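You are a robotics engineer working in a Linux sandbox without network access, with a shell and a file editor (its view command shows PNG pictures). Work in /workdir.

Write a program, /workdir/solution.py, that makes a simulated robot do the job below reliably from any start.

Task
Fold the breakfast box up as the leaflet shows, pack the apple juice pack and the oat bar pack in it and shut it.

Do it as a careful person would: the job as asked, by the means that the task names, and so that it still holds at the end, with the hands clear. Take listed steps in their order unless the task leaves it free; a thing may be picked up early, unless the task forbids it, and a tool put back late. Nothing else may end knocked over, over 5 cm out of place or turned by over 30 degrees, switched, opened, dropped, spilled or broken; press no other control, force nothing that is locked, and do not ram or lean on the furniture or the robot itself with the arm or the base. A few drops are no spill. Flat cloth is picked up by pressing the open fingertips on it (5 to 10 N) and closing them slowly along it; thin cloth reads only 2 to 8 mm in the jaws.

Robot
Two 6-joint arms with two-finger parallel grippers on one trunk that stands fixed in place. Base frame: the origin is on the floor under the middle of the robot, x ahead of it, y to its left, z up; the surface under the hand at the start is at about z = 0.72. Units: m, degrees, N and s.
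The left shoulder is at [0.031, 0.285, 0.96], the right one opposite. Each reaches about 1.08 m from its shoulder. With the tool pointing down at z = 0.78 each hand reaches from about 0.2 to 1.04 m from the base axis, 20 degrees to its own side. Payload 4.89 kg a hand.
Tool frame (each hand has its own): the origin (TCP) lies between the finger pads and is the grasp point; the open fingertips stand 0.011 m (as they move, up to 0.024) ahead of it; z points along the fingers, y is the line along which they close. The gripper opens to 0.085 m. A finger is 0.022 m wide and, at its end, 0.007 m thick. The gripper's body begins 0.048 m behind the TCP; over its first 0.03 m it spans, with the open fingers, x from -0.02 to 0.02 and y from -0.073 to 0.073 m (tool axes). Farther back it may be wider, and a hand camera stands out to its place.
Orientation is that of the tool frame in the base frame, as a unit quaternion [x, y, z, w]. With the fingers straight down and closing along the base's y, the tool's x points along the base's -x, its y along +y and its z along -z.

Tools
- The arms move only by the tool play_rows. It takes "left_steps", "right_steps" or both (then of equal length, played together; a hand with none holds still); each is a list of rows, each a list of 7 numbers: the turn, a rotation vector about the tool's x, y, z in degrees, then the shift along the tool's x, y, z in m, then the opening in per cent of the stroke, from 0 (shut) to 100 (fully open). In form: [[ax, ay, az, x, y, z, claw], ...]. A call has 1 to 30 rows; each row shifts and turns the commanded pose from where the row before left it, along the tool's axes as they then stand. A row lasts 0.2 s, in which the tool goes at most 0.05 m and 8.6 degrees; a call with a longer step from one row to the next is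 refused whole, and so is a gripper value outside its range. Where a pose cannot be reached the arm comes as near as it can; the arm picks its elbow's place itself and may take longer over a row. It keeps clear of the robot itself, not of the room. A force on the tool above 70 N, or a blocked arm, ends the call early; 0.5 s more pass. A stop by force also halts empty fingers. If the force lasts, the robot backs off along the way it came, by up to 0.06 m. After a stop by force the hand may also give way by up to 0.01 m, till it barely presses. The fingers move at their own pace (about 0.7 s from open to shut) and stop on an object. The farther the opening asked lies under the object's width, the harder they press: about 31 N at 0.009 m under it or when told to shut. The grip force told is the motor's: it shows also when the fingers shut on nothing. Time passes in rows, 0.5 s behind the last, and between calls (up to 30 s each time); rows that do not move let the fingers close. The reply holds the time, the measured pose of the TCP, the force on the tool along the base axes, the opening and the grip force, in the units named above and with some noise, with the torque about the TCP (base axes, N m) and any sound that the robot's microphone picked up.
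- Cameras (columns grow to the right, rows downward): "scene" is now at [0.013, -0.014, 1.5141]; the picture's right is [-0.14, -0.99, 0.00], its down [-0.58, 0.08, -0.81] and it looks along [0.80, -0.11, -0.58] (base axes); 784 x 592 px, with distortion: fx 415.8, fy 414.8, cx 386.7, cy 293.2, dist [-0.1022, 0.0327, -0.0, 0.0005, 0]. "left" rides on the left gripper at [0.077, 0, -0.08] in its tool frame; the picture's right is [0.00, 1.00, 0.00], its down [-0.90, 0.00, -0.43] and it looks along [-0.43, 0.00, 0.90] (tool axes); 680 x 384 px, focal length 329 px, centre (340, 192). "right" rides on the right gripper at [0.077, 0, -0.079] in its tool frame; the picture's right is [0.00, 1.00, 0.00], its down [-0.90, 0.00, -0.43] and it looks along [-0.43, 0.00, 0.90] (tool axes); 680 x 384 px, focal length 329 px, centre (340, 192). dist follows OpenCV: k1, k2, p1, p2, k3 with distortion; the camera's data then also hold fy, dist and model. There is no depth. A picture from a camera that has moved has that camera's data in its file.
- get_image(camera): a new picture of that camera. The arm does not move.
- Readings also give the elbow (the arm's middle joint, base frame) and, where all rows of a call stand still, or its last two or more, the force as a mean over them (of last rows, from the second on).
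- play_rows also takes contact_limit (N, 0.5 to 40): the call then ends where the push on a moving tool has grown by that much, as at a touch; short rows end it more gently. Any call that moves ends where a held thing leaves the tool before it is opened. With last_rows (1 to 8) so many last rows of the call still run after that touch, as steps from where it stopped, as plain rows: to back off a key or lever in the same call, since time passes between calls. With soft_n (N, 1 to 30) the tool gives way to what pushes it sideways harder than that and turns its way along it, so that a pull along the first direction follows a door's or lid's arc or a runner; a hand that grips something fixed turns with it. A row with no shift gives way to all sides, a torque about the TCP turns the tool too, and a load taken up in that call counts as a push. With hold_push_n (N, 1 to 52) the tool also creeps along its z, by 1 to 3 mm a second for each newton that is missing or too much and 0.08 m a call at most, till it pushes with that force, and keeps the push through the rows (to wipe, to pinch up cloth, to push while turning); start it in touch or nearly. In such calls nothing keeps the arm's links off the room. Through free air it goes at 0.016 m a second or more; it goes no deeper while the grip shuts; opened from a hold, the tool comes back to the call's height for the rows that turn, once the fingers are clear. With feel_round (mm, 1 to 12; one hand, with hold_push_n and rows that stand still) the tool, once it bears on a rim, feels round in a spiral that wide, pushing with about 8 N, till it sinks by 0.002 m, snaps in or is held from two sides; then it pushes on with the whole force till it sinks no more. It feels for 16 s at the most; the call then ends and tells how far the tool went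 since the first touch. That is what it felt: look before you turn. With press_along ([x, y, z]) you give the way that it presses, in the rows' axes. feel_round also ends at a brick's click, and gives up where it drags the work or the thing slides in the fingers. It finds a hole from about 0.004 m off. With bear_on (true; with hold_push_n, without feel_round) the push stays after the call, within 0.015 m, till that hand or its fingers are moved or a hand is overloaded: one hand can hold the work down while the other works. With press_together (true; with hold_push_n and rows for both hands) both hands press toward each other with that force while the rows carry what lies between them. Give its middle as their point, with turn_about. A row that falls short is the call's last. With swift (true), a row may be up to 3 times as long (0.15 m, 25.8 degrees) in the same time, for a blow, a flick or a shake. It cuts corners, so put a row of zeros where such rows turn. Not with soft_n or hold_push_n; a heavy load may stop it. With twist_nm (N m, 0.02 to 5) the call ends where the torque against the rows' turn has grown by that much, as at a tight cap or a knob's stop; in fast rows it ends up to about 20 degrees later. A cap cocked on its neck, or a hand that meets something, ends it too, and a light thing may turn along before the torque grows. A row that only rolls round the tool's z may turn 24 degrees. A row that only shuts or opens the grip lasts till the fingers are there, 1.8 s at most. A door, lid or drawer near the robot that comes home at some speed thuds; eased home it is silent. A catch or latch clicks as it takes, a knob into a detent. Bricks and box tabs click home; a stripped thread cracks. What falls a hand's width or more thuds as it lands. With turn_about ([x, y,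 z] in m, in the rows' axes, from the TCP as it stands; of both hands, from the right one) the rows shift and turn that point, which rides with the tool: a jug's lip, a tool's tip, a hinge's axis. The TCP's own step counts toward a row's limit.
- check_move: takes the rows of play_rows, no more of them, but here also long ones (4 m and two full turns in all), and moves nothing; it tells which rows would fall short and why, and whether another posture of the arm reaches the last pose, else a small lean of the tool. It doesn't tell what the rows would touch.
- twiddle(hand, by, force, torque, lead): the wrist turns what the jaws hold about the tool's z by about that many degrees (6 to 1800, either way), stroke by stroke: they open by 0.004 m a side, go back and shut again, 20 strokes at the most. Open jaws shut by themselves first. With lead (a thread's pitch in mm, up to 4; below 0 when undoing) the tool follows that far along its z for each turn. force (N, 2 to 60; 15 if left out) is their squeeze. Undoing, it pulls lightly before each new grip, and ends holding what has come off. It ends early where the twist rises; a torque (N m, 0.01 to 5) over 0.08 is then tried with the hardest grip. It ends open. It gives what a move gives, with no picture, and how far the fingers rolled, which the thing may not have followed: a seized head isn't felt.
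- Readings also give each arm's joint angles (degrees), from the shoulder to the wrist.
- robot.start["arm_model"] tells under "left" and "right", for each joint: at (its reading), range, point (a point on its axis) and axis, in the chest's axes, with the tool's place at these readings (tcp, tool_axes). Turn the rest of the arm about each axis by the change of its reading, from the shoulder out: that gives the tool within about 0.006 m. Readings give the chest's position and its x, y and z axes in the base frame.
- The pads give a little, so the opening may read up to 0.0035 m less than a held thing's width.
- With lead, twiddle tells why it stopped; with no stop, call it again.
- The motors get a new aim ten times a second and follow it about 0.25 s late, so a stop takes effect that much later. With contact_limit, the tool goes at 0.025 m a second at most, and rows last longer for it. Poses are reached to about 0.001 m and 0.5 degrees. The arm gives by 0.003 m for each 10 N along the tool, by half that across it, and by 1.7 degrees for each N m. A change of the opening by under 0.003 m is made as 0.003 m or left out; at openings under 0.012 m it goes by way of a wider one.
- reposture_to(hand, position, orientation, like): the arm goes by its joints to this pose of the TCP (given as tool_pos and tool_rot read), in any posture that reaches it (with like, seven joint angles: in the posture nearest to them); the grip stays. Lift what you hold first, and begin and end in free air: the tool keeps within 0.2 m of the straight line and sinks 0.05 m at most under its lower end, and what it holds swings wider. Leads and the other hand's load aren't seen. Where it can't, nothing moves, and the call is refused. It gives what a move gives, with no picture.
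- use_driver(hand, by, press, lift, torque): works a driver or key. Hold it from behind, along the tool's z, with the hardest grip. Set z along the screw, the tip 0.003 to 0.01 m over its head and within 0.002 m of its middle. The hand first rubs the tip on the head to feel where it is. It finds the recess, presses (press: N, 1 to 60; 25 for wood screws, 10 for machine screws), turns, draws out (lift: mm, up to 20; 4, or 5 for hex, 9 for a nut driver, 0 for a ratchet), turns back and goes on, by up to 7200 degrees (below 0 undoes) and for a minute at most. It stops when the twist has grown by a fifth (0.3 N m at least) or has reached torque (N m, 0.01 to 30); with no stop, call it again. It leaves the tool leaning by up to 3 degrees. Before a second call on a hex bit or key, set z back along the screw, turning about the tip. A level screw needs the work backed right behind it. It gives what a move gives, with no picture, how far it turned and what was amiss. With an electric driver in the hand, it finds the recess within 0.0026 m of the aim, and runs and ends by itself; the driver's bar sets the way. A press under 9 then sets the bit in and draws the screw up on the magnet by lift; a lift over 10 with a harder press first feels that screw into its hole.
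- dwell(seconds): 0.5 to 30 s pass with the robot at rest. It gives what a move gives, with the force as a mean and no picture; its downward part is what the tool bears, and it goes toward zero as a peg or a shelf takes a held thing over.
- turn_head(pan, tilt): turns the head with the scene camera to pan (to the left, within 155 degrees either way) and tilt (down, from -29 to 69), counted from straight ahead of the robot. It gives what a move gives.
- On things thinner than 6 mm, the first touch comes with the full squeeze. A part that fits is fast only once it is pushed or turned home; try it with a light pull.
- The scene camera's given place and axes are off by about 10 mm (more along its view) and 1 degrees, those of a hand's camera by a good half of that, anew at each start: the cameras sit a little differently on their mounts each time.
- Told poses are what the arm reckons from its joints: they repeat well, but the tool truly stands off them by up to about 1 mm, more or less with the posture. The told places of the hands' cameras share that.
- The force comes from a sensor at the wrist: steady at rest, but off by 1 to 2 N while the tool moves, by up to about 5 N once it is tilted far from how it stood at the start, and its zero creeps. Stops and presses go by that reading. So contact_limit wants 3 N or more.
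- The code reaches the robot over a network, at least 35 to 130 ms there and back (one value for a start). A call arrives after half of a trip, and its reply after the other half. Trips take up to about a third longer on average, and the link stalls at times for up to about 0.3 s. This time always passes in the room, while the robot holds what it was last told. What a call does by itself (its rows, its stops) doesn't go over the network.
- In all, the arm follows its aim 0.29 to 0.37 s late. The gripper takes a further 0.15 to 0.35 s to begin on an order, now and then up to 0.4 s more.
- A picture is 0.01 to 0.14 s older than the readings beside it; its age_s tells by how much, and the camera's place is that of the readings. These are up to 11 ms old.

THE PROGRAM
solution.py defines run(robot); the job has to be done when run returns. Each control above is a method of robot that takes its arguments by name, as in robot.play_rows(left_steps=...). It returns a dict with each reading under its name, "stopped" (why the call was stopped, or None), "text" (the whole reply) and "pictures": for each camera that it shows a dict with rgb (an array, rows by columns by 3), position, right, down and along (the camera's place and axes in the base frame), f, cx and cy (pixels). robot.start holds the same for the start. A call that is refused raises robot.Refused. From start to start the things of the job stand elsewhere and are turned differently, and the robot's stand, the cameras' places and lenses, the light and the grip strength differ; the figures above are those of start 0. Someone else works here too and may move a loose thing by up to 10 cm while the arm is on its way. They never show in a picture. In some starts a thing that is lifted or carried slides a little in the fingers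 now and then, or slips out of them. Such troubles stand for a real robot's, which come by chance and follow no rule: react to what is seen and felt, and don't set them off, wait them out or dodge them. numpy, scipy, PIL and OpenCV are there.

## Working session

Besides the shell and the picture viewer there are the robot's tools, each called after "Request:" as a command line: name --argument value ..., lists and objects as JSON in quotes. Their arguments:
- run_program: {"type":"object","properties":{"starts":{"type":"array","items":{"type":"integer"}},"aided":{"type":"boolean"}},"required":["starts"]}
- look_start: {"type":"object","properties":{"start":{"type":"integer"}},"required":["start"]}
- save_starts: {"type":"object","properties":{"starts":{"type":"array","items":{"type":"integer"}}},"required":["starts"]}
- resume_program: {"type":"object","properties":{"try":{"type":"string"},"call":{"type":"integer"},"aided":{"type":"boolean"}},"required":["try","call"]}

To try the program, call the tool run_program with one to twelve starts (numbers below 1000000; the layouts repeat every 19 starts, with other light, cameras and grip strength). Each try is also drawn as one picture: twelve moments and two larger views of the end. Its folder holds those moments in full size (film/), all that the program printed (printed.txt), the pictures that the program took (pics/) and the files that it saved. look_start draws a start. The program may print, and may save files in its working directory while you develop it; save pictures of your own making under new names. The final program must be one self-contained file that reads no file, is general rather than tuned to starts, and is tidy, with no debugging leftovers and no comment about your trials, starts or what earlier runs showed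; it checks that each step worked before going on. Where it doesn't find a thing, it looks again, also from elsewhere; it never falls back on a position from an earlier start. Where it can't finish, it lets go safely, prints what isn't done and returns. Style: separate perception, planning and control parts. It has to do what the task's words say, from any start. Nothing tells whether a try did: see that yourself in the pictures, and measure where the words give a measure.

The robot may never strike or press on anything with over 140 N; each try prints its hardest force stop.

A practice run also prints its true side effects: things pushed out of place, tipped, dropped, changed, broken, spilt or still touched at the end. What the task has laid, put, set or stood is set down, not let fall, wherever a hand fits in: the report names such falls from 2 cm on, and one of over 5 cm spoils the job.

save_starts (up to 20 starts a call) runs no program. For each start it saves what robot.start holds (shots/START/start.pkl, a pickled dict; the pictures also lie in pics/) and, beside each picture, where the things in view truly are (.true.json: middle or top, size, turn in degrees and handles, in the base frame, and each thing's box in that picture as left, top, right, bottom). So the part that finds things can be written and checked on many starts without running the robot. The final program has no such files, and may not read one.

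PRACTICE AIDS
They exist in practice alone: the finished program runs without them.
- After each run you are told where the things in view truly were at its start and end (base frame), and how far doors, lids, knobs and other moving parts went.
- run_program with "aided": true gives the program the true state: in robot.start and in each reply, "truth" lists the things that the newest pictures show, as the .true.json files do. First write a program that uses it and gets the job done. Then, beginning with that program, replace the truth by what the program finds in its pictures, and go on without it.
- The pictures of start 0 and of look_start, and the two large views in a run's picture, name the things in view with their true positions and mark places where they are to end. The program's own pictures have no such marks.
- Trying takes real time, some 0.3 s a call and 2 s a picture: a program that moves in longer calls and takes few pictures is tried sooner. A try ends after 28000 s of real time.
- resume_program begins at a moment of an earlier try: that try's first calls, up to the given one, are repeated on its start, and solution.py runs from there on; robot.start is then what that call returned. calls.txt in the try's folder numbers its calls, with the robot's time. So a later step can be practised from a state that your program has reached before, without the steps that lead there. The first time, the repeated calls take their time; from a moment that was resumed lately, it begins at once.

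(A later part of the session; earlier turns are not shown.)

View /workdir/tmp/a.png

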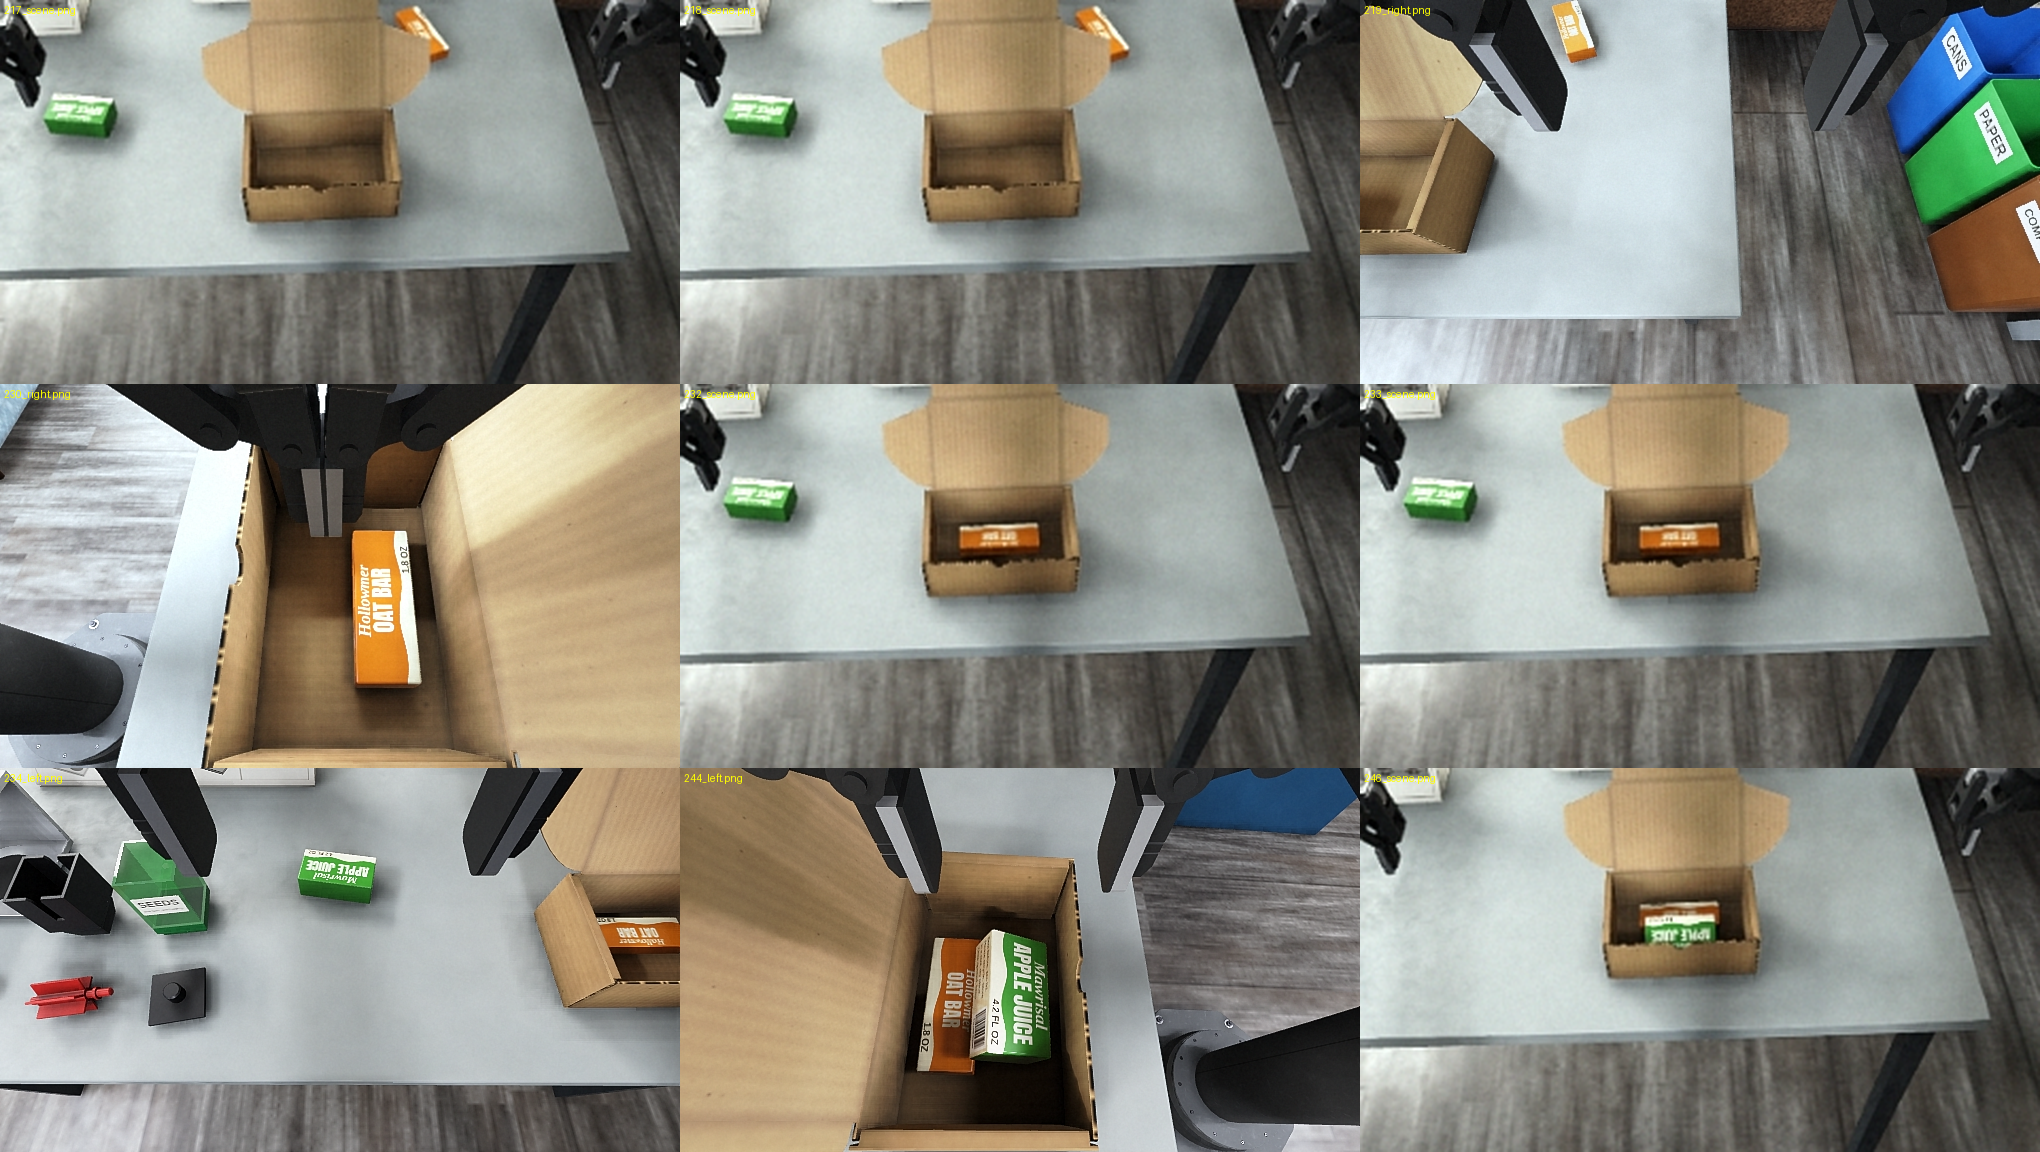

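```bash
cd /workdir; cat solution.py; wc -l dev/*.py; cat dev/lib.py
```

```text
import sys,os,time,pickle
sys.path.insert(0,'/workdir/dev')
from ph import *
def run(robot):
    c=Ctl(robot); B=Box((0.572,0.002),-89); h='right'; R=ori([0,0,-1],[1,0,0])
    def sh(t):
        T=truth(robot.get_image(camera='right')); print(t,B.inv(c.meas(h)[0])*1000,c.last['right_wrist_force'],[(k[:5],T[k]['centre'],T[k]['yaw']) for k in ('breakfast box','oat bar pack') if k in T])
    sh('set')
    mv(c,h,P(B,[0,0.004,0.007],R,50,(0,0,tipz(41))),still=3); sh('open')
    mv(c,h,P(B,[0,0.008,0.027],R,50),step=0.008); sh('up')
    mv(c,h,P(B,[0,0,0.035],R,0),still=3); sh('shut')
    for q in ([0,-0.026,0.035],[0,-0.026,0.012],[0,-0.01,0.012],[0,0.005,0.012],[0,0,0.012],[0,0,0.11]):
        mv(c,h,P(B,q,R,0),step=0.01); sh(q)
  143 dev/lib.py
  133 dev/model.py
   20 dev/mont.py
  329 dev/ph.py
   13 dev/t1.py
    8 dev/t2.py
  646 total
import numpy as np, time, os, sys
from scipy.spatial.transform import Rotation as Rot
np.set_printoptions(precision=4,suppress=True,linewidth=200)
def rx(a): return Rot.from_euler('x',a,degrees=True).as_matrix()
def ry(a): return Rot.from_euler('y',a,degrees=True).as_matrix()
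def rz(a): return Rot.from_euler('z',a,degrees=True).as_matrix()
DOWN=np.diag([-1.,1,-1])
A=lambda *x: np.array(x,float)
class Ctl:
    def __init__(s,robot):
        s.robot=robot; s.last=robot.start; s.cmd={}; s.claw={}
        for h in ('left','right'):
            s.sync(h); s.claw[h]=float(np.clip(s.last[h+'_width']/0.085*100,0,100))
            if s.claw[h]<2: s.claw[h]=0.
            if s.claw[h]>98: s.claw[h]=100.
    def meas(s,h): return np.array(s.last[h+'_tool_pos']),Rot.from_quat(s.last[h+'_tool_rot']).as_matrix()
    def sync(s,h): s.cmd[h]=s.meas(h)
    def rows(s,h,poses):
        p,R=s.cmd[h]; out=[]
        for q,Q,c in poses:
            out.append([*map(float,Rot.from_matrix(R.T@Q).as_rotvec(degrees=True)),*map(float,R.T@(q-p)),float(c)])
            p,R=q,Q
        return out
    def play(s,paths,**kw):
        n=max(len(v) for v in paths.values())
        paths={h:v+[v[-1]]*(n-len(v)) for h,v in paths.items()}
        for i in range(0,n,30):
            a={h+'_steps':s.rows(h,v[i:i+30]) for h,v in paths.items()}
            s.last=s.robot.play_rows(**a,**kw)
            for h,v in paths.items():
                q,Q,c=v[i:i+30][-1]; s.cmd[h]=(q,Q); s.claw[h]=c
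            for l in s.last['text'].split('\n'):
                if l.split(':')[0] not in s.last and not l.startswith('stopped'): print('  NOTE',l)
            for k in s.last:
                if 'sound' in k or 'hear' in k: print('  SOUND',k,s.last[k])
            if s.last['stopped']:
                ('as much as was asked' in s.last['stopped']) or print('  STOP',s.last['stopped'][:140])
                for h in paths: s.sync(h)
                return False
            if 'short' in s.last['text']:
                print('  SHORT',[l[:200] for l in s.last['text'].split('\n') if 'short' in l])
                for h in paths: s.sync(h)
                return False
        return True
    def line(s,h,q,Q=None,claw=None,step=0.04,rstep=8,start=None,n=None):
        p,R=start or s.cmd[h]; Q=R if Q is None else Q; q=np.array(q,float)
        c=s.claw[h] if claw is None else claw
        w=Rot.from_matrix(R.T@Q).as_rotvec()
        n=n or max(1,int(np.ceil(max(np.linalg.norm(q-p)/step,np.degrees(np.linalg.norm(w))/rstep))))
        return [(p+(q-p)*t,R@Rot.from_rotvec(w*t).as_matrix(),c) for t in np.arange(1,n+1)/n]
    def go(s,h,q,Q=None,claw=None,step=0.04,rstep=8,**kw):
        return s.play({h:s.line(h,q,Q,claw,step,rstep)},**kw)
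    def show(s,h,tag=''):
        p,R=s.meas(h); q,Q=s.cmd[h]
        print(f"{tag} t={s.last['t']} {h} p={p} err={(p-q)*1000} rot={np.degrees(Rot.from_matrix(R@Q.T).magnitude()):.1f} F={s.last[h+'_wrist_force']} w={s.last[h+'_width']} j={s.last[h+'_joint angles']}")
def truth(r):
    return {t['name'].replace('breakfast box ',''):t for t in r['truth']} if isinstance(r.get('truth'),list) else {t['name'].replace('breakfast box ',''):t for t in r['truth']['things']}
def angles(r):
    return {k:t['now'] for k,t in truth(r).items() if 'now' in t}
TIP=0.0237
def ori(z,x):
    z=np.array(z,float); z/=np.linalg.norm(z); x=np.array(x,float); x=x-z*(x@z); x/=np.linalg.norm(x)
    return np.column_stack([x,np.cross(z,x),z])
class Box:
    def __init__(s,c,yaw): s.o=A(c[0],c[1],0.72); s.R=rz(yaw)
    def p(s,*v): return s.o+s.R@A(*v)
    def pose(s,pt,R,tool=(0,0,TIP)):
        Q=s.R@R; return s.o+s.R@A(*pt)-Q@A(*tool),Q
    def inv(s,p): return s.R.T@(A(*p)-s.o)
def truebox(r):
    T=truth(r); b=T['breakfast box']; yaw=b['yaw']
    if 'left inner wall' in T and 'right inner wall' in T and abs(T['left outer wall']['now'])<2:
        v=A(*T['right inner wall']['handles'][0])-T['left inner wall']['handles'][0]; yaw=np.degrees(np.arctan2(v[1],v[0]))
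    return Box(b['centre'],yaw)
def tshow(r):
    b=truth(r).get('breakfast box',{})
    print('   box',b.get('centre'),b.get('yaw'),b.get('tilt'),{''.join(w[0] for w in k.split()):round(v) for k,v in angles(r).items()})
def tshow(r):
    b=truth(r).get('breakfast box',{})
    print('   box',b.get('centre'),b.get('yaw'),b.get('tilt'),' '.join(''.join(w[0] for w in k.split())+f'={v:.0f}' for k,v in sorted(angles(r).items()) if abs(v)>0.5))
def _show(s,h,tag=''):
    p,R=s.meas(h); q,Q=s.cmd[h]
    print(f"{tag} t={s.last['t']} {h[0]} p={p} e={((p-q)*1000).round(1)} r={np.degrees(Rot.from_matrix(R@Q.T).magnitude()):.1f} F={s.last[h+'_wrist_force']} w={s.last[h+'_width']}")
Ctl.show=_show

def hold(c,B,h,pt,R,claw=0,tool=(0,0,TIP),force=20):
    c.go(h,*B.pose([pt[0],pt[1],0.015],R,tool),claw=claw)
    c.go(h,*B.pose([pt[0],pt[1],-0.002],R,tool),step=0.004,contact_limit=4)
    c.last=c.robot.play_rows(**{h+'_steps':[[0]*6+[claw]]*5},hold_push_n=force,bear_on=True,press_along=list(c.cmd[h][1].T@A(0,0,-1))); c.sync(h); c.show(h,'hold')

def tipz(claw): return 0.0237-0.013*(claw/100)**2.5
def P(B,pt,R,claw=0,tool=None):
    return (*B.pose(pt,R,tool if tool is not None else (0,0,tipz(claw))),claw)
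def path(c,h,poses,step=0.04,rstep=8):
    out=[]; st=c.cmd[h]
    for p,R,cl in poses:
        out+=c.line(h,p,R,cl,step,rstep,start=st); st=(p,R)
    return out
def mv(c,h,*poses,step=0.04,rstep=8,still=0,**kw):
    o=path(c,h,poses,step,rstep)
    return c.play({h:o+[o[-1]]*still},**kw)
def press(c,h,force=20,n=4):
    c.last=c.robot.play_rows(**{h+'_steps':[[0]*6+[c.claw[h]]]*n},hold_push_n=force,bear_on=True,press_along=list(c.cmd[h][1].T@A(0,0,-1))); c.sync(h)
def release(c,h,dz=0.02):
    c.go(h,c.cmd[h][0]+[0,0,dz]); c.sync(h)
def hold(c,B,h,pt,R,force=25):
    mv(c,h,P(B,[pt[0],pt[1],0.015],R))
    mv(c,h,P(B,[pt[0],pt[1],0.0],R),step=0.004,contact_limit=4)
    press(c,h,force); c.show(h,'hold')
def snap(c,*cams):
    for k in cams: tshow(c.robot.get_image(camera=k))
_play=Ctl.play
import re
def _play2(s,paths,**kw):
    n=max(len(v) for v in paths.values())
    paths={h:v+[v[-1]]*(n-len(v)) for h,v in paths.items()}
    while n:
        m=min(n,30)
        s.last=s.robot.play_rows(**{h+'_steps':s.rows(h,v[:m]) for h,v in paths.items()},**kw)
        for h,v in paths.items():
            q,Q,c=v[m-1]; s.cmd[h]=(q,Q); s.claw[h]=c
        for l in s.last['text'].split('\n'):
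            if l.split(':')[0] not in s.last and not l.startswith('stopped'): print('  NOTE',l)
        for k in s.last:
            if 'sound' in k or 'hear' in k: print('  SOUND',k,s.last[k])
        st=s.last['stopped']
        if st and 'held thing left' in st:
            m=int(re.search(r'row (\d+)',st).group(1))-1; print('  (left tool)')
            for h in paths: s.sync(h)
            lead={h:s.line(h,v[m][0],v[m][1],v[m][2],step=0.02,rstep=6) for h,v in paths.items()}; k=max(map(len,lead.values()))
            paths={h:s.line(h,v[m][0],v[m][1],v[m][2],n=k)+v[m+1:] for h,v in paths.items()}
            n=len(next(iter(paths.values()))); continue
        if st:
            ('as much as was asked' in st) or print('  STOP',st[:140])
            for h in paths: s.sync(h)
            return False
        if 'short' in s.last['text']:
            print('  SHORT',[l[:200] for l in s.last['text'].split('\n') if 'short' in l])
            for h in paths: s.sync(h)
            return False
        paths={h:v[m:] for h,v in paths.items()}; n-=m
    return True
Ctl.play=_play2
```

```bash
cd /workdir; cat dev/ph.py
```

```text
from lib import *
D=ori([0,0,-1],[0,-1,0])
def tb(c,cam='scene'):
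    r=c.robot.get_image(camera=cam); tshow(r); B=truebox(r); return B
def drag(c,B,G,pts=((-0.13,0.02),(0.13,0.02))):
    H=('left','right')
    c.play({h:path(c,h,[P(B,[*p,0.015],D)])+path(c,h,[P(B,[*p,0.015],D)])[-1:] for h,p in zip(H,pts)})
    c.play({h:path(c,h,[P(B,[*p,0.0],D)],0.004) for h,p in zip(H,pts)})
    G2=Box(B.o+(G.o-B.o)*1.15,-90)
    c.play({h:c.line(h,*P(G2,[*p,0.0],D),n=int(np.linalg.norm(G2.o-B.o)/0.01)+2) for h,p in zip(H,pts)})
    c.play({h:path(c,h,[P(G2,[*p,0.03],D)]) for h,p in zip(H,pts)})
def corner(th,k=0.5,extra=0.012):
    a=np.radians(th); b=a*(1+k); return A(0.059+0.069*np.cos(a)+(0.1145+extra)*np.cos(b),0.069*np.sin(a)+(0.1145+extra)*np.sin(b))
R1=ry(55)@D
RL=rx(15)@ry(-25)@ori([0,0,-1],[-1,0,0])
def seesaw(c,B):
    c.play({'left':path(c,'left',[P(B,[-0.0,-0.078,0.03],RL)]),'right':path(c,'right',[P(B,[0.13,0.1,0.12],D),P(B,[0.13,0.262,0.075],R1)])})
    mv(c,'left',P(B,[0,-0.078,0.009],RL))
    mv(c,'left',P(B,[0,-0.078,-0.0125],RL),step=0.003); c.show('left'); tshow(c.last)
    mv(c,'right',P(B,[0.06,0.25,0.075],R1),P(B,[0.06,0.238,0.075],R1))
    mv(c,'left',P(B,[0,-0.078,0.012],RL),step=0.003); tshow(c.last)
    mv(c,'left',P(B,[0,-0.078,0.04],RL),P(B,[-0.045,-0.01,0.04],RL),P(B,[-0.045,-0.01,0.025],RL)); snap(c,'scene')
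    mv(c,'left',P(B,[-0.045,-0.01,0.006],RL),step=0.003); c.show('left'); tshow(c.last)
    press(c,'left',25); c.show('left'); tshow(c.last)
def turn(c,h,pivot,axis,deg,n):
    p,R=c.cmd[h]; out=[]
    for t in np.arange(1,n+1)/n:
        Q=Rot.from_rotvec(A(*axis)*np.radians(deg*t)).as_matrix(); out.append((pivot+Q@(p-pivot),Q@R,c.claw[h]))
    return out
def seesaw(c,B,edge):
    RC=ori([0,0,-1],[-1,0,0]); cl=50
    c.play({'left':path(c,'left',[P(B,[-0.03,-0.029,0.02],RC,cl)]),'right':path(c,'right',[P(B,[0.13,0.1,0.12],D),P(B,[0.12,0.262,0.055],R1)])})
    mv(c,'left',P(B,[-0.03,-0.029,0.001],RC,cl),step=0.004); c.show('left')
    press(c,'left',12,3); c.show('left'); tshow(c.last)
    piv=B.p(0,edge,0); ax=B.R[:,0]
    c.play({'left':turn(c,'left',piv,ax,22,6)},hold_push_n=12,bear_on=True); c.show('left'); tshow(c.last)
    mv(c,'right',P(B,[0.06,0.246,0.05],R1)); tshow(c.last)
    c.play({'left':turn(c,'left',piv,ax,-22,6)},hold_push_n=25,bear_on=True); c.show('left'); c.show('right'); tshow(c.last)
def wall(sg,th,r,off=0.0015):
    t=np.radians(th); return sg*(0.059+r*np.cos(t)+off*np.sin(t)),0.0015+r*np.sin(t)-off*np.cos(t)
RB=rz(8)@R1
def backpose(B,th,X=0.06):
    t=np.radians(th); rho=np.interp(th,[80,112],[0.19,0.105])
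    off=0.0015+0.011*np.sin(t)+(0.026*np.cos(t) if th<90 else -0.0055*np.cos(t))
    return P(B,[X,*wall(1,th,rho,off)],RB)
def back2(c,B):
    mv(c,'right',*[backpose(B,t) for t in (80,65,50,38)]); snap(c,'scene')
    RC=c.cmd['left'][1]
    release(c,'left',0.03)
    H=rx(46)@D
    mv(c,'left',P(B,[0,-0.01,0.035],H,60),P(B,[0,-0.01,0.015],H,60))
    mv(c,'left',P(B,[0,-0.01,0.009],H,60),step=0.003); c.show('left')
    press(c,'left',25); c.show('left'); B=tb(c)
    for ths in ((50,60,70,80,88),(96,104,112),(118,123),(127,)):
        mv(c,'right',*[backpose(B,t) for t in ths],step=0.03); c.show('right'); tshow(c.last)
    c.robot.dwell(seconds=2.5); snap(c,'scene')
    mv(c,'right',*[backpose(B,t) for t in (118,108,98,88,78,66)],P(B,[0.13,0.16,0.17],RB),step=0.04); snap(c,'scene')
    return B

def touch(pt,n,R,claw=0,back=0.0):
    """box-frame pose whose foremost fingertip corner lies in the plane through pt with normal n"""
    n=A(*n); n=n/np.linalg.norm(n); w=0.0425*claw/100+0.0065
    lead=abs(n@R[:,0])*0.011+abs(n@R[:,1])*w
    return A(*pt)-n*(lead+back)
RF=ry(10)@rx(35)@D
def frontpose(B,th,X=0.03):
    t=np.radians(th); n=A(0,np.sin(t),np.cos(t))
    if th<55: return P(B,A(X,*wall(-1,th,0.0683))+0.017*RF[:,2]+0.012*RF[:,0],RF)
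    return P(B,touch([X,*wall(-1,th,0.051)],n,RF),RF)
def front(c,B):
    mv(c,'left',(c.cmd['left'][0]+[0,0,0.03],c.cmd['left'][1],c.claw['left']+6)); c.sync('left')
    H=rx(3)@ry(-22)@D
    p,R,_=frontpose(B,0)
    c.play({'left':path(c,'left',[P(B,[-0.025,0.032,0.04],H,0),P(B,[-0.025,0.032,0.012],H,0)]),'right':path(c,'right',[P(B,[0.22,0.0,0.17],ry(30)@D),P(B,[0.06,-0.15,0.06],RF),(p-0.04*R[:,2]+0.005*R[:,0],R,0),(p+0.005*R[:,0],R,0)])})
    mv(c,'left',P(B,[-0.025,0.032,0.003],H,0),step=0.003)
    press(c,'left',25); c.show('left'); B=tb(c)
    for ths in (range(0,41,10),range(50,91,10),(100,110,118,125),(130,135),(140,145),(150,155)):
        mv(c,'right',*[frontpose(B,t) for t in ths],step=0.03); c.show('right'); tshow(c.last)
    c.robot.dwell(seconds=2.5); snap(c,'scene')
    mv(c,'right',*[frontpose(B,t) for t in (145,130,115,100,85,70)],P(B,[0.06,-0.13,0.09],RF)); snap(c,'scene','right')

def drag2(c,B,G,pts=((-0.13,0.02),(0.13,0.02)),over=1.15):
    H=('left','right')
    c.play({h:path(c,h,[P(B,[*p,0.06],D),P(B,[*p,0.015],D)]) for h,p in zip(H,pts)})
    c.play({h:path(c,h,[P(B,[*p,0.0],D)],0.004) for h,p in zip(H,pts)})
    y0=np.degrees(np.arctan2(B.R[1,0],B.R[0,0])); y1=np.degrees(np.arctan2(G.R[1,0],G.R[0,0])); dy=(y1-y0+180)%360-180
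    n=int(max(np.linalg.norm(G.o-B.o)/0.01,abs(dy)/3))+2
    S=[Box(B.o+(G.o-B.o)*over*t,y0+dy*over*t) for t in np.arange(1,n+1)/n]
    c.play({h:[P(s,[*p,0.0],D) for s in S] for h,p in zip(H,pts)})
    c.play({h:path(c,h,[P(S[-1],[*p,0.03],D)]) for h,p in zip(H,pts)})

def lerpR(x,xs,Rs):
    from scipy.spatial.transform import Slerp
    return Slerp(xs,Rot.from_matrix(np.array(Rs)))(np.clip(x,xs[0],xs[-1])).as_matrix()
def wallpush(B,sg,th,r,X,R):
    t=np.radians(th); n=A(0,-sg*np.sin(t),np.cos(t))
    return P(B,touch([X,*wall(sg,th,r)],n,R),R)
RB2=rx(-40)@ry(55)@D; RB3=rx(-38)@ry(25)@D
def backpath(B):
    a=[backpose(B,t,0.065) for t in (50,60,70,80)]
    a+=[wallpush(B,1,88,0.15,0.07,RB),wallpush(B,1,90,0.11,0.07,rx(-22)@RB),wallpush(B,1,92,0.06,0.07,RB2),wallpush(B,1,100,0.052,0.05,RB3)]
    return a
def backover(B,th): return wallpush(B,1,th,0.052,0.05,RB3)
HB=rx(24)@D
def lift(c,h,dz=0.03):
    p,R=c.cmd[h]
    if not mv(c,h,(p+[0,0,dz],R,c.claw[h]+(6 if c.claw[h]>0 else 0))): mv(c,h,(p+[0,0,dz],R,c.claw[h]))
    c.sync(h)
def holdat(c,B,h,pt,R,claw,force=25,above=0.03):
    lead=0.011*abs(R[2,0])+(0.0065+0.0425*claw/100)*abs(R[2,1])
    mv(c,h,P(B,[*pt,above],R,claw),P(B,[*pt,0.012+lead],R,claw))
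    mv(c,h,P(B,[*pt,0.002+lead],R,claw),step=0.004)
    press(c,h,force); c.show(h,'hold')
def back3(c,B):
    mv(c,'right',*[backpose(B,t) for t in (80,65,50,38)])
    lift(c,'left'); holdat(c,B,'left',(0.01,-0.02),HB,60); B=tb(c)
    mv(c,'right',*backpath(B),step=0.03); c.show('right'); tshow(c.last)
    for ths in ((110,120,130),(138,145),(150,155)):
        mv(c,'right',*[backover(B,t) for t in ths],step=0.03); c.show('right'); tshow(c.last)
    c.robot.dwell(seconds=6); snap(c,'scene')
    mv(c,'right',*[backover(B,t) for t in (145,130,115,100,85,75)],P(B,[0.17,0.12,0.08],RB3),P(B,[0.22,0.06,0.15],ry(30)@D)); snap(c,'scene')
def earR(s,tilt=50): return ry(s*tilt)@D
def earpose(B,s,e,ph,r=0.04,z=0.022,lean=0.001):
    t=np.radians(ph); d=A(s*np.cos(t),-e*np.sin(t),0); n=A(-s*np.sin(t),-e*np.cos(t),0); R=earR(s)
    return P(B,touch(A(s*0.0899,e*(0.059+lean),z)+r*d,n,R,back=0.0015),R)

def front3(c,B):
    lift(c,'left')
    H=rx(3)@ry(-22)@D
    p,R,_=frontpose(B,0)
    c.play({'left':path(c,'left',[P(B,[-0.025,0.03,0.04],H,0)]),'right':path(c,'right',[P(B,[0.22,-0.05,0.15],ry(30)@D),P(B,[0.06,-0.15,0.06],RF),(p-0.04*R[:,2]+0.005*R[:,0],R,0),(p+0.005*R[:,0],R,0)])})
    holdat(c,B,'left',(-0.025,0.03),H,0); B=tb(c)
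    for ths in (range(0,91,10),(100,110,118,125,130,135),(140,145,150,155),(160,)):
        mv(c,'right',*[frontpose(B,t) for t in ths],step=0.03); c.show('right'); tshow(c.last)
    c.robot.dwell(seconds=6); snap(c,'scene')
    mv(c,'right',*[frontpose(B,t) for t in (145,130,115,100,85,70)],P(B,[0.06,-0.13,0.09],RF),P(B,[0.18,-0.11,0.09],earR(1))); snap(c,'scene')
def ears(c,B,s,top=146):
    h='right' if s>0 else 'left'; o='left' if s>0 else 'right'
    for e in (-1,1):
        p,R,_=earpose(B,s,e,-58)
        mv(c,h,P(B,[s*0.19,e*0.05,0.085],earR(s)),P(B,[s*0.16,e*0.12,0.07],earR(s)),(p,R,0))
        mv(c,h,*[earpose(B,s,e,t) for t in (-40,-25,-10,5,20,35,50,65,80,95,110,122,134,top)],step=0.03); c.show(h); tshow(c.last)
        c.robot.dwell(seconds=6); snap(c,'scene')
        mv(c,h,*[earpose(B,s,e,t) for t in (130,110,90,70)],P(B,[s*0.17,e*0.03,0.05],earR(s))); snap(c,'scene')

def HS(s): return ry(-s*10)@ori([0,0,-1],[-s,0,0])
def dirn(a): return A(np.cos(np.radians(a)),np.sin(np.radians(a)))
def liftpose(B,s,al,r=0.128,Y=-0.055,skew=12):
    R=rz(-s*skew)@ry(s*55)@D; q=A(0.0932,0.0015)+r*dirn(al)-0.007*dirn(al+90)
    return P(B,[s*q[0],Y,q[1]],R)
def twopose(B,s,up,lo,Y=-0.005):
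    v=up-lo; w=np.linalg.norm(v); tilt=np.degrees(np.arctan2(v[1],-v[0])); m=(up+lo)/2; claw=float(np.clip(w/0.085*100,0,100))
    return P(B,[s*m[0],Y,m[1]],ry(s*tilt)@D,claw)
def raisepose(B,s,al,w=0.072,Y=-0.005):
    up=A(0.0932,0.0015)+0.124*dirn(al)-0.004*dirn(al+90)
    return twopose(B,s,up,up-w*dirn(180-58),Y)
def rollpose(B,s,be,out=0.0945,r=0.048):
    h2=A(0.0932,0.0706)+0.0068*dirn(90+be/2); up=h2+r*dirn(90+be)-0.0015*dirn(180+be)
    if be<45: return twopose(B,s,up,up-0.072*dirn(180-58))
    lo=A(out,np.interp(be,[45,70,90,120,145],[0.05,0.045,0.042,0.036,0.0335]))
    if be>145: up[1]=lo[1]=max(up[1],0.028)
    return twopose(B,s,up,lo)
def side(c,B,s):
    h='right' if s>0 else 'left'; R=rz(-s*12)@ry(s*55)@D
    mv(c,h,P(B,[s*0.27,-0.058,0.04],R),P(B,[s*0.258,-0.058,-0.012],R),P(B,[s*0.222,-0.055,-0.029],R))
    mv(c,h,*[liftpose(B,s,a) for a in (-5,5,15,25,35,45)],step=0.02); c.show(h); tshow(c.last)
    mv(c,h,liftpose(B,s,55,0.124,-0.005,0),step=0.02); snap(c,'scene')
    mv(c,h,*[raisepose(B,s,55+k,0.012*k) for k in (1,2,3,4,5,6)],still=2); c.show(h); tshow(c.last)
    for al in ((70,80),(90,)):
        mv(c,h,*[raisepose(B,s,a) for a in al],step=0.015); c.show(h); tshow(c.last)
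    for bes in ((10,20,30,45),(52,60,68,76),(84,92,100,108),(114,120,126,132,138),(144,150,156,162)):
        mv(c,h,*[rollpose(B,s,b) for b in bes],step=0.01); c.show(h); tshow(c.last)
        if bes[0] in (52,114): snap(c,'scene',h)

def corners(c,h,B):
    p,R=c.meas(h); return np.array([B.inv(p+R@A(x,y,TIP)) for x in (-.011,.011) for y in (-.0065,.0065)])
def wallangle(c,h,B,sg):
    q=corners(c,h,B); u=sg*q[:,1]-0.059; z=q[:,2]-0.0015
    return (np.degrees(np.arctan2(z,u)+np.arcsin(0.0015/np.hypot(u,z)))).max()
def overfold(c,B,h,sg,pose,start,goal,name):
    t=start
    for i in range(6):
        mv(c,h,pose(t),step=0.004,still=1); a=wallangle(c,h,B,sg); print(f'   cmd {t:.0f} est {a:.1f} true',angles(c.last).get(name),c.last[h+'_wrist_force'])
        if a>goal-1 or np.linalg.norm(c.last[h+'_wrist_force'])>40: break
        t+=min(goal-a,6)
    c.robot.dwell(seconds=5); snap(c,'scene')
def front4(c,B,goal=156):
    lift(c,'left')
    H=rx(3)@ry(-22)@D
    p,R,_=frontpose(B,0)
    c.play({'left':path(c,'left',[P(B,[-0.025,0.03,0.04],H,0)]),'right':path(c,'right',[P(B,[0.22,-0.05,0.15],ry(30)@D),P(B,[0.06,-0.15,0.06],RF),(p-0.04*R[:,2]+0.005*R[:,0],R,0),(p+0.005*R[:,0],R,0)])})
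    holdat(c,B,'left',(-0.025,0.03),H,0); B=tb(c)
    mv(c,'right',*[frontpose(B,t) for t in (*range(0,141,10),150)],step=0.03); B=tb(c)
    overfold(c,B,'right',-1,lambda t:frontpose(B,t),160,goal,'front wall')
    mv(c,'right',*[frontpose(B,t) for t in (160,145,130,115,100,85)],P(B,[0.04,-0.09,0.1],RF),P(B,[0.18,-0.05,0.11],ry(30)@D)); snap(c,'scene')

def yawof(B): return np.degrees(np.arctan2(B.R[1,0],B.R[0,0]))
def shove(c,B,G,h,pt,R,claw,over=1.15):
    lead=0.011*abs(R[2,0])+(0.0065+0.0425*claw/100)*abs(R[2,1])
    mv(c,h,P(B,[*pt,0.012+lead],R,claw))
    mv(c,h,P(B,[*pt,0.0+lead],R,claw),step=0.004)
    dy=(yawof(G)-yawof(B)+180)%360-180; n=int(max(np.linalg.norm(G.o-B.o)/0.01,abs(dy)/3))+2
    c.play({h:[P(Box(B.o+(G.o-B.o)*over*t,yawof(B)+dy*over*t),[*pt,lead],R,claw) for t in np.arange(1,n+1)/n]})

def earR(s,tilt=50): return ry(s*tilt)@D
def earpose(B,s,e,ph,r=0.04,z=0.022,lean=0.001):
    tilt=np.interp(ph,[10,60],[58,50]) if e>0 else 42
    R=earR(s,tilt)
    if ph<0: return P(B,[s*0.128,e*(0.0725+lean-0.054*np.sin(np.radians(ph))),0.026],R)
    t=np.radians(ph); d=A(s*np.cos(t),-e*np.sin(t),0); n=A(-s*np.sin(t),-e*np.cos(t),0)
    return P(B,touch(A(s*0.0899,e*(0.059+lean),np.interp(ph,[10,60],[0.026,z]))+r*d,n,R,back=0.0015),R)
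def ears(c,B,s,top=148):
    h='right' if s>0 else 'left'
    for e in (-1,1):
        p,R,_=earpose(B,s,e,-55); Rb=B.R.T@R
        mv(c,h,P(B,[s*0.19,e*0.04,0.06],Rb),P(B,[s*0.175,e*0.118,0.055],Rb),(p,R,0))
        mv(c,h,*[earpose(B,s,e,t) for t in (-30,-15,0,10,20,35,50,65,80,95,110,122,134,top)],step=0.03); tshow(c.last)
        c.robot.dwell(seconds=5)
        mv(c,h,*[earpose(B,s,e,t) for t in (130,110,90,70)],P(B,[s*0.17,e*0.03,0.05],earR(s))); tshow(c.last)
def side(c,B,s):
    h='right' if s>0 else 'left'; R=rz(-s*12)@ry(s*55)@D
    mv(c,h,P(B,[s*0.27,-0.058,0.04],R),P(B,[s*0.262,-0.058,0.02],R))
    assert mv(c,h,P(B,[s*0.256,-0.058,-0.012],R),P(B,[s*0.222,-0.055,-0.029],R),step=0.005,contact_limit=10)
    mv(c,h,*[liftpose(B,s,a) for a in (-5,5,15,25,35,45)],liftpose(B,s,55,0.124,-0.005,0),step=0.02); tshow(c.last)
    mv(c,h,*[raisepose(B,s,55+k,0.012*k) for k in (1,2,3,4,5,6)],still=2)
    mv(c,h,*[raisepose(B,s,a) for a in (70,80,90)],step=0.015); tshow(c.last)
    for bes in ((10,20,30,45),(52,60,68,76),(84,92,100,108),(114,120,126,132,138),(144,150,156,162)):
        mv(c,h,*[rollpose(B,s,b) for b in bes],step=0.01); c.show(h); tshow(c.last)
        if bes[0] in (84,144): snap(c,h)

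def rollpose(B,s,be,out=0.0945,Y=-0.003):
    r=np.interp(be,[0,45,80,110,150,172],[0.052,0.042,0.028,0.028,0.036,0.045])
    a1=np.interp(be,[0,28,85,130,180],[0,14,68,85,90])
    h2=A(0.0932,0.0706)+0.0068*dirn(90+a1); up=h2+r*dirn(90+be)-0.0015*dirn(180+be)
    tilt=np.interp(be,[45,90,120,150],[58,32,14,0])
    if be<45: return twopose(B,s,up,up-np.interp(be,[0,45],[0.072,0.064])*dirn(180-58),Y)
    return twopose(B,s,up,A(out,up[1]-(out-up[0])*np.tan(np.radians(tilt))),Y)

def rollpose(B,s,be,out=0.0945,Y=-0.003,r=0.048):
    h2=A(0.0932,0.0706)+0.0068*dirn(90+be*0.42); up=h2+r*dirn(90+be)-0.0015*dirn(180+be)
    if be<45: return twopose(B,s,up,up-0.072*dirn(180-58),Y)
    lo=A(out,np.interp(be,[45,70,90,120,145],[0.05,0.045,0.042,0.036,0.0335]))
    if be>145: lo[1]=up[1]
    return twopose(B,s,up,lo,Y)
def pinchpose(B,s,w,z,out=0.0945,Y=-0.003): return twopose(B,s,A(out-w,z),A(out,z),Y)
def pinchpose(B,s,w,z,out=0.0945,Y=-0.003,lean=0):
    return P(B,[s*(out-w/2),Y,z],rx(lean)@D,w/0.085*100)
def nudge(c,B,s,to=91):
    h='right' if s>0 else 'left'
    for e in (1,-1):
        R=earR(s,50 if e>0 else 42); y=0.0715-0.053*np.tan(np.radians(to-90))
        mv(c,h,P(B,[s*0.135,e*0.06,0.055],R),P(B,[s*0.125,e*0.095,0.055],R),P(B,[s*0.075,e*0.092,0.052],R),P(B,[s*0.075,e*(y+0.005),0.052],R),step=0.03)
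        mv(c,h,P(B,[s*0.075,e*y,0.052],R),step=0.003,still=1); c.show(h); tshow(c.last)
        mv(c,h,P(B,[s*0.075,e*0.082,0.052],R),P(B,[s*0.08,e*0.09,0.052],R),P(B,[s*0.135,e*0.09,0.055],R),step=0.03); tshow(c.last)
def raise_(c,B,s):
    h='right' if s>0 else 'left'; R=rz(-s*12)@ry(s*55)@D
    mv(c,h,P(B,[s*0.27,-0.058,0.04],R),P(B,[s*0.262,-0.058,0.02],R))
    assert mv(c,h,P(B,[s*0.256,-0.058,-0.012],R),P(B,[s*0.222,-0.055,-0.029],R),step=0.005,contact_limit=10)
    mv(c,h,*[liftpose(B,s,a) for a in (-5,5,15,25,35,45)],liftpose(B,s,55,0.124,-0.005,0),step=0.02)
    mv(c,h,*[raisepose(B,s,55+k,0.012*k) for k in (1,2,3,4,5,6)],still=2)
    mv(c,h,*[raisepose(B,s,a) for a in (70,80,90)],step=0.015); tshow(c.last)
def shw(c,B,h):
    a=angles(c.last); print((B.inv(c.meas(h)[0])*1000).round(1),c.last[h+'_wrist_force'],c.last[h+'_width'],[a.get(h+' '+k) for k in ('outer wall','wall top','inner wall','back ear','front ear')],a.get('back wall'),a.get('front wall'))
def RBs(s): return rx(-38)@ry(s*25)@D
def nudgeposes(B,s,e,to=91):
    if e>0:
        R=RBs(s); w=lambda t:wallpush(B,1,t,0.052,s*0.06,R)
        return [P(B,[s*0.2,0.06,0.06],earR(s,50)),P(B,[s*0.19,0.14,0.05],rx(-19)@ry(s*45)@D),P(B,[s*0.12,0.13,0.05],R),P(B,[s*0.06,0.10,0.052],R),w(78)],w(to)
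    R=earR(s,42); y=0.0715-0.053*np.tan(np.radians(to-90))
    return [P(B,[s*0.135,-0.06,0.055],R),P(B,[s*0.125,-0.09,0.055],R),P(B,[s*0.075,-0.09,0.052],R),P(B,[s*0.075,-0.08,0.052],R)],P(B,[s*0.075,-y,0.052],R)
def nudge(c,B,s,e,to=91):
    h='right' if s>0 else 'left'; way,end=nudgeposes(B,s,e,to)
    mv(c,h,*way); mv(c,h,end,step=0.004,still=1); c.show(h); tshow(c.last)
    mv(c,h,way[-1],step=0.006); mv(c,h,*way[-2::-1]); tshow(c.last)
def twopose(B,s,up,lo,Y=-0.005,lean=0):
    v=up-lo; w=np.linalg.norm(v); tilt=np.degrees(np.arctan2(v[1],-v[0])); m=(up+lo)/2; claw=float(np.clip(w/0.085*100,0,100))
    return P(B,[s*m[0],Y,m[1]+0.011*np.sin(np.radians(lean))],ry(s*tilt)@rx(lean)@D,claw)
def rollpose(B,s,be,out=0.0945):
    r=np.interp(be,[100,150],[0.048,0.056]); lean=np.interp(be,[115,150],[0,24]); Y=np.interp(be,[115,150],[-0.003,0.015])
    h2=A(0.0932,0.0706)+0.0068*dirn(90+min(be*0.8,95)); up=h2+r*dirn(90+be)-0.0015*dirn(180+be)
    if be<45: return twopose(B,s,up,up-0.072*dirn(180-58),Y)
    lo=A(out,np.interp(be,[45,70,90,120,145],[0.05,0.045,0.042,0.034,0.023]))
    if be>145: lo[1]=up[1]
    return twopose(B,s,up,lo,Y,lean)
def shw(c,B,h):
    a=angles(c.last); print((B.inv(c.meas(h)[0])*1000).round(1),c.last[h+'_wrist_force'],c.last[h+'_width'],c.last[h+'_gripper_force'],[a.get(h+' '+k) for k in ('outer wall','wall top','inner wall','back ear','front ear')],a.get('back wall'),a.get('front wall'))
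def roll(c,B,s):
    h='right' if s>0 else 'left'
    mv(c,h,*[rollpose(B,s,b) for b in (10,20,30,45,52,60,68,76,84,92,100,108,114,120,126,132,138,144,150,155)],step=0.01,rstep=5); shw(c,B,h)
    pp=lambda w,z:pinchpose(B,s,w,z,Y=0.015,lean=24)
    mv(c,h,pp(0.029,0.0225),pp(0.025,0.023),pp(0.021,0.0235),pp(0.017,0.0245),pp(0.0135,0.0255),step=0.002,still=2); shw(c,B,h)
    mv(c,h,pp(0.010,0.0255),still=2); shw(c,B,h)
    c.last=c.robot.play_rows(**{h+'_steps':[[0]*6+[c.claw[h]]]*8},hold_push_n=42,press_along=list(c.cmd[h][1].T@A(0,0,-1))); c.sync(h); shw(c,B,h); print(c.last.get('heard'))
    p,R=c.cmd[h]
    mv(c,h,(p,R,30),still=3); shw(c,B,h)
    mv(c,h,(p+[0,0,0.1],R,30)); snap(c,'scene')
def roll(c,B,s):
    h='right' if s>0 else 'left'
    def pp(w,z,cl=None):
        p,R,k=pinchpose(B,s,w,z,Y=0.015,lean=24); return p,R,k if cl is None else cl/0.085*100
    mv(c,h,*[rollpose(B,s,b) for b in (10,20,30,45,52,60,68,76,84,92,100,108,114,120,126,132,138,144,150,155)],step=0.01,rstep=5); shw(c,B,h)
    mv(c,h,pp(0.029,0.0225),pp(0.025,0.023),pp(0.021,0.0235),pp(0.017,0.0245),pp(0.0135,0.0255),step=0.002,still=2); shw(c,B,h)
    mv(c,h,pp(0.0098,0.0255,0.008),still=2); shw(c,B,h)
    mv(c,h,pp(0.0098,-0.002,0.008),step=0.003); shw(c,B,h)
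    mv(c,h,pp(0.0098,0.012,0.008),step=0.005); shw(c,B,h)
    p,R=c.cmd[h]
    mv(c,h,(p,R,30),still=3); shw(c,B,h)
    mv(c,h,(p+[0,0,0.1],R,30)); snap(c,'scene')

def park(c,h,x=0.5,y=0.33,z=0.98,claw=100):
    s=1 if h=='left' else -1
    p,R=c.cmd[h]; mv(c,h,(A(p[0],p[1],max(p[2],0.98)),R,c.claw[h]),(A(x,s*y,z),DOWN,claw))
def packin(c,B,h,name,Y,depth,tilt=0,squeeze=0.003):
    T=truth(c.robot.get_image(camera='scene')); T.update(truth(c.robot.get_image(camera=h))); t=T[name]; L,W,Ht=t['size']
    s=1 if h=='right' else -1
    goal=ori([0,0,-1],[s,0,0])          # camera outwards
    g=np.degrees(np.arctan2((B.R@goal)[1,0],(B.R@goal)[0,0])); ref=180+s*45
    yaw=ref+(t['yaw']-ref+90)%180-90
    K=Box(t['centre'],yaw); R=ori([0,0,-1],[1,0,0]); op=min(100,(W+0.03)/0.085*100); cl=(W-squeeze)/0.085*100
    tool=(0,0,tipz(cl))
    mv(c,h,P(K,[0,0,0.25],R,op,tool),P(K,[0,0,Ht+0.01],R,op,tool)); mv(c,h,P(K,[0,0,Ht-depth],R,op,tool),step=0.01)
    mv(c,h,P(K,[0,0,Ht-depth],R,cl,tool),still=4); c.show(h); print(c.last[h+'_gripper_force'])
    G=rx(-tilt)@goal; z=0.003+Ht-depth+W/2*np.sin(np.radians(tilt))
    mv(c,h,P(K,[0,0,0.08],R,cl,tool),P(B,[s*0.28,max(B.inv(K.o)[1],0),0.08],B.R.T@K.R@R,cl,tool),P(B,[s*0.26,-0.02,0.11],G,cl,tool),P(B,[0,-0.015,0.11],G,cl,tool),P(B,[0,Y,0.09],G,cl,tool),P(B,[0,Y,z+0.01],G,cl,tool),step=0.03); c.show(h)
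    mv(c,h,P(B,[0,Y,z],G,cl,tool),step=0.003,still=1); c.show(h)
    op=(W+0.005)/0.085*100
    mv(c,h,P(B,[0,Y,z],G,op,tool),still=3); c.show(h)
    mv(c,h,P(B,[0,Y+0.004,z+depth+0.006],G,op,tool),step=0.008)
    return goal
```

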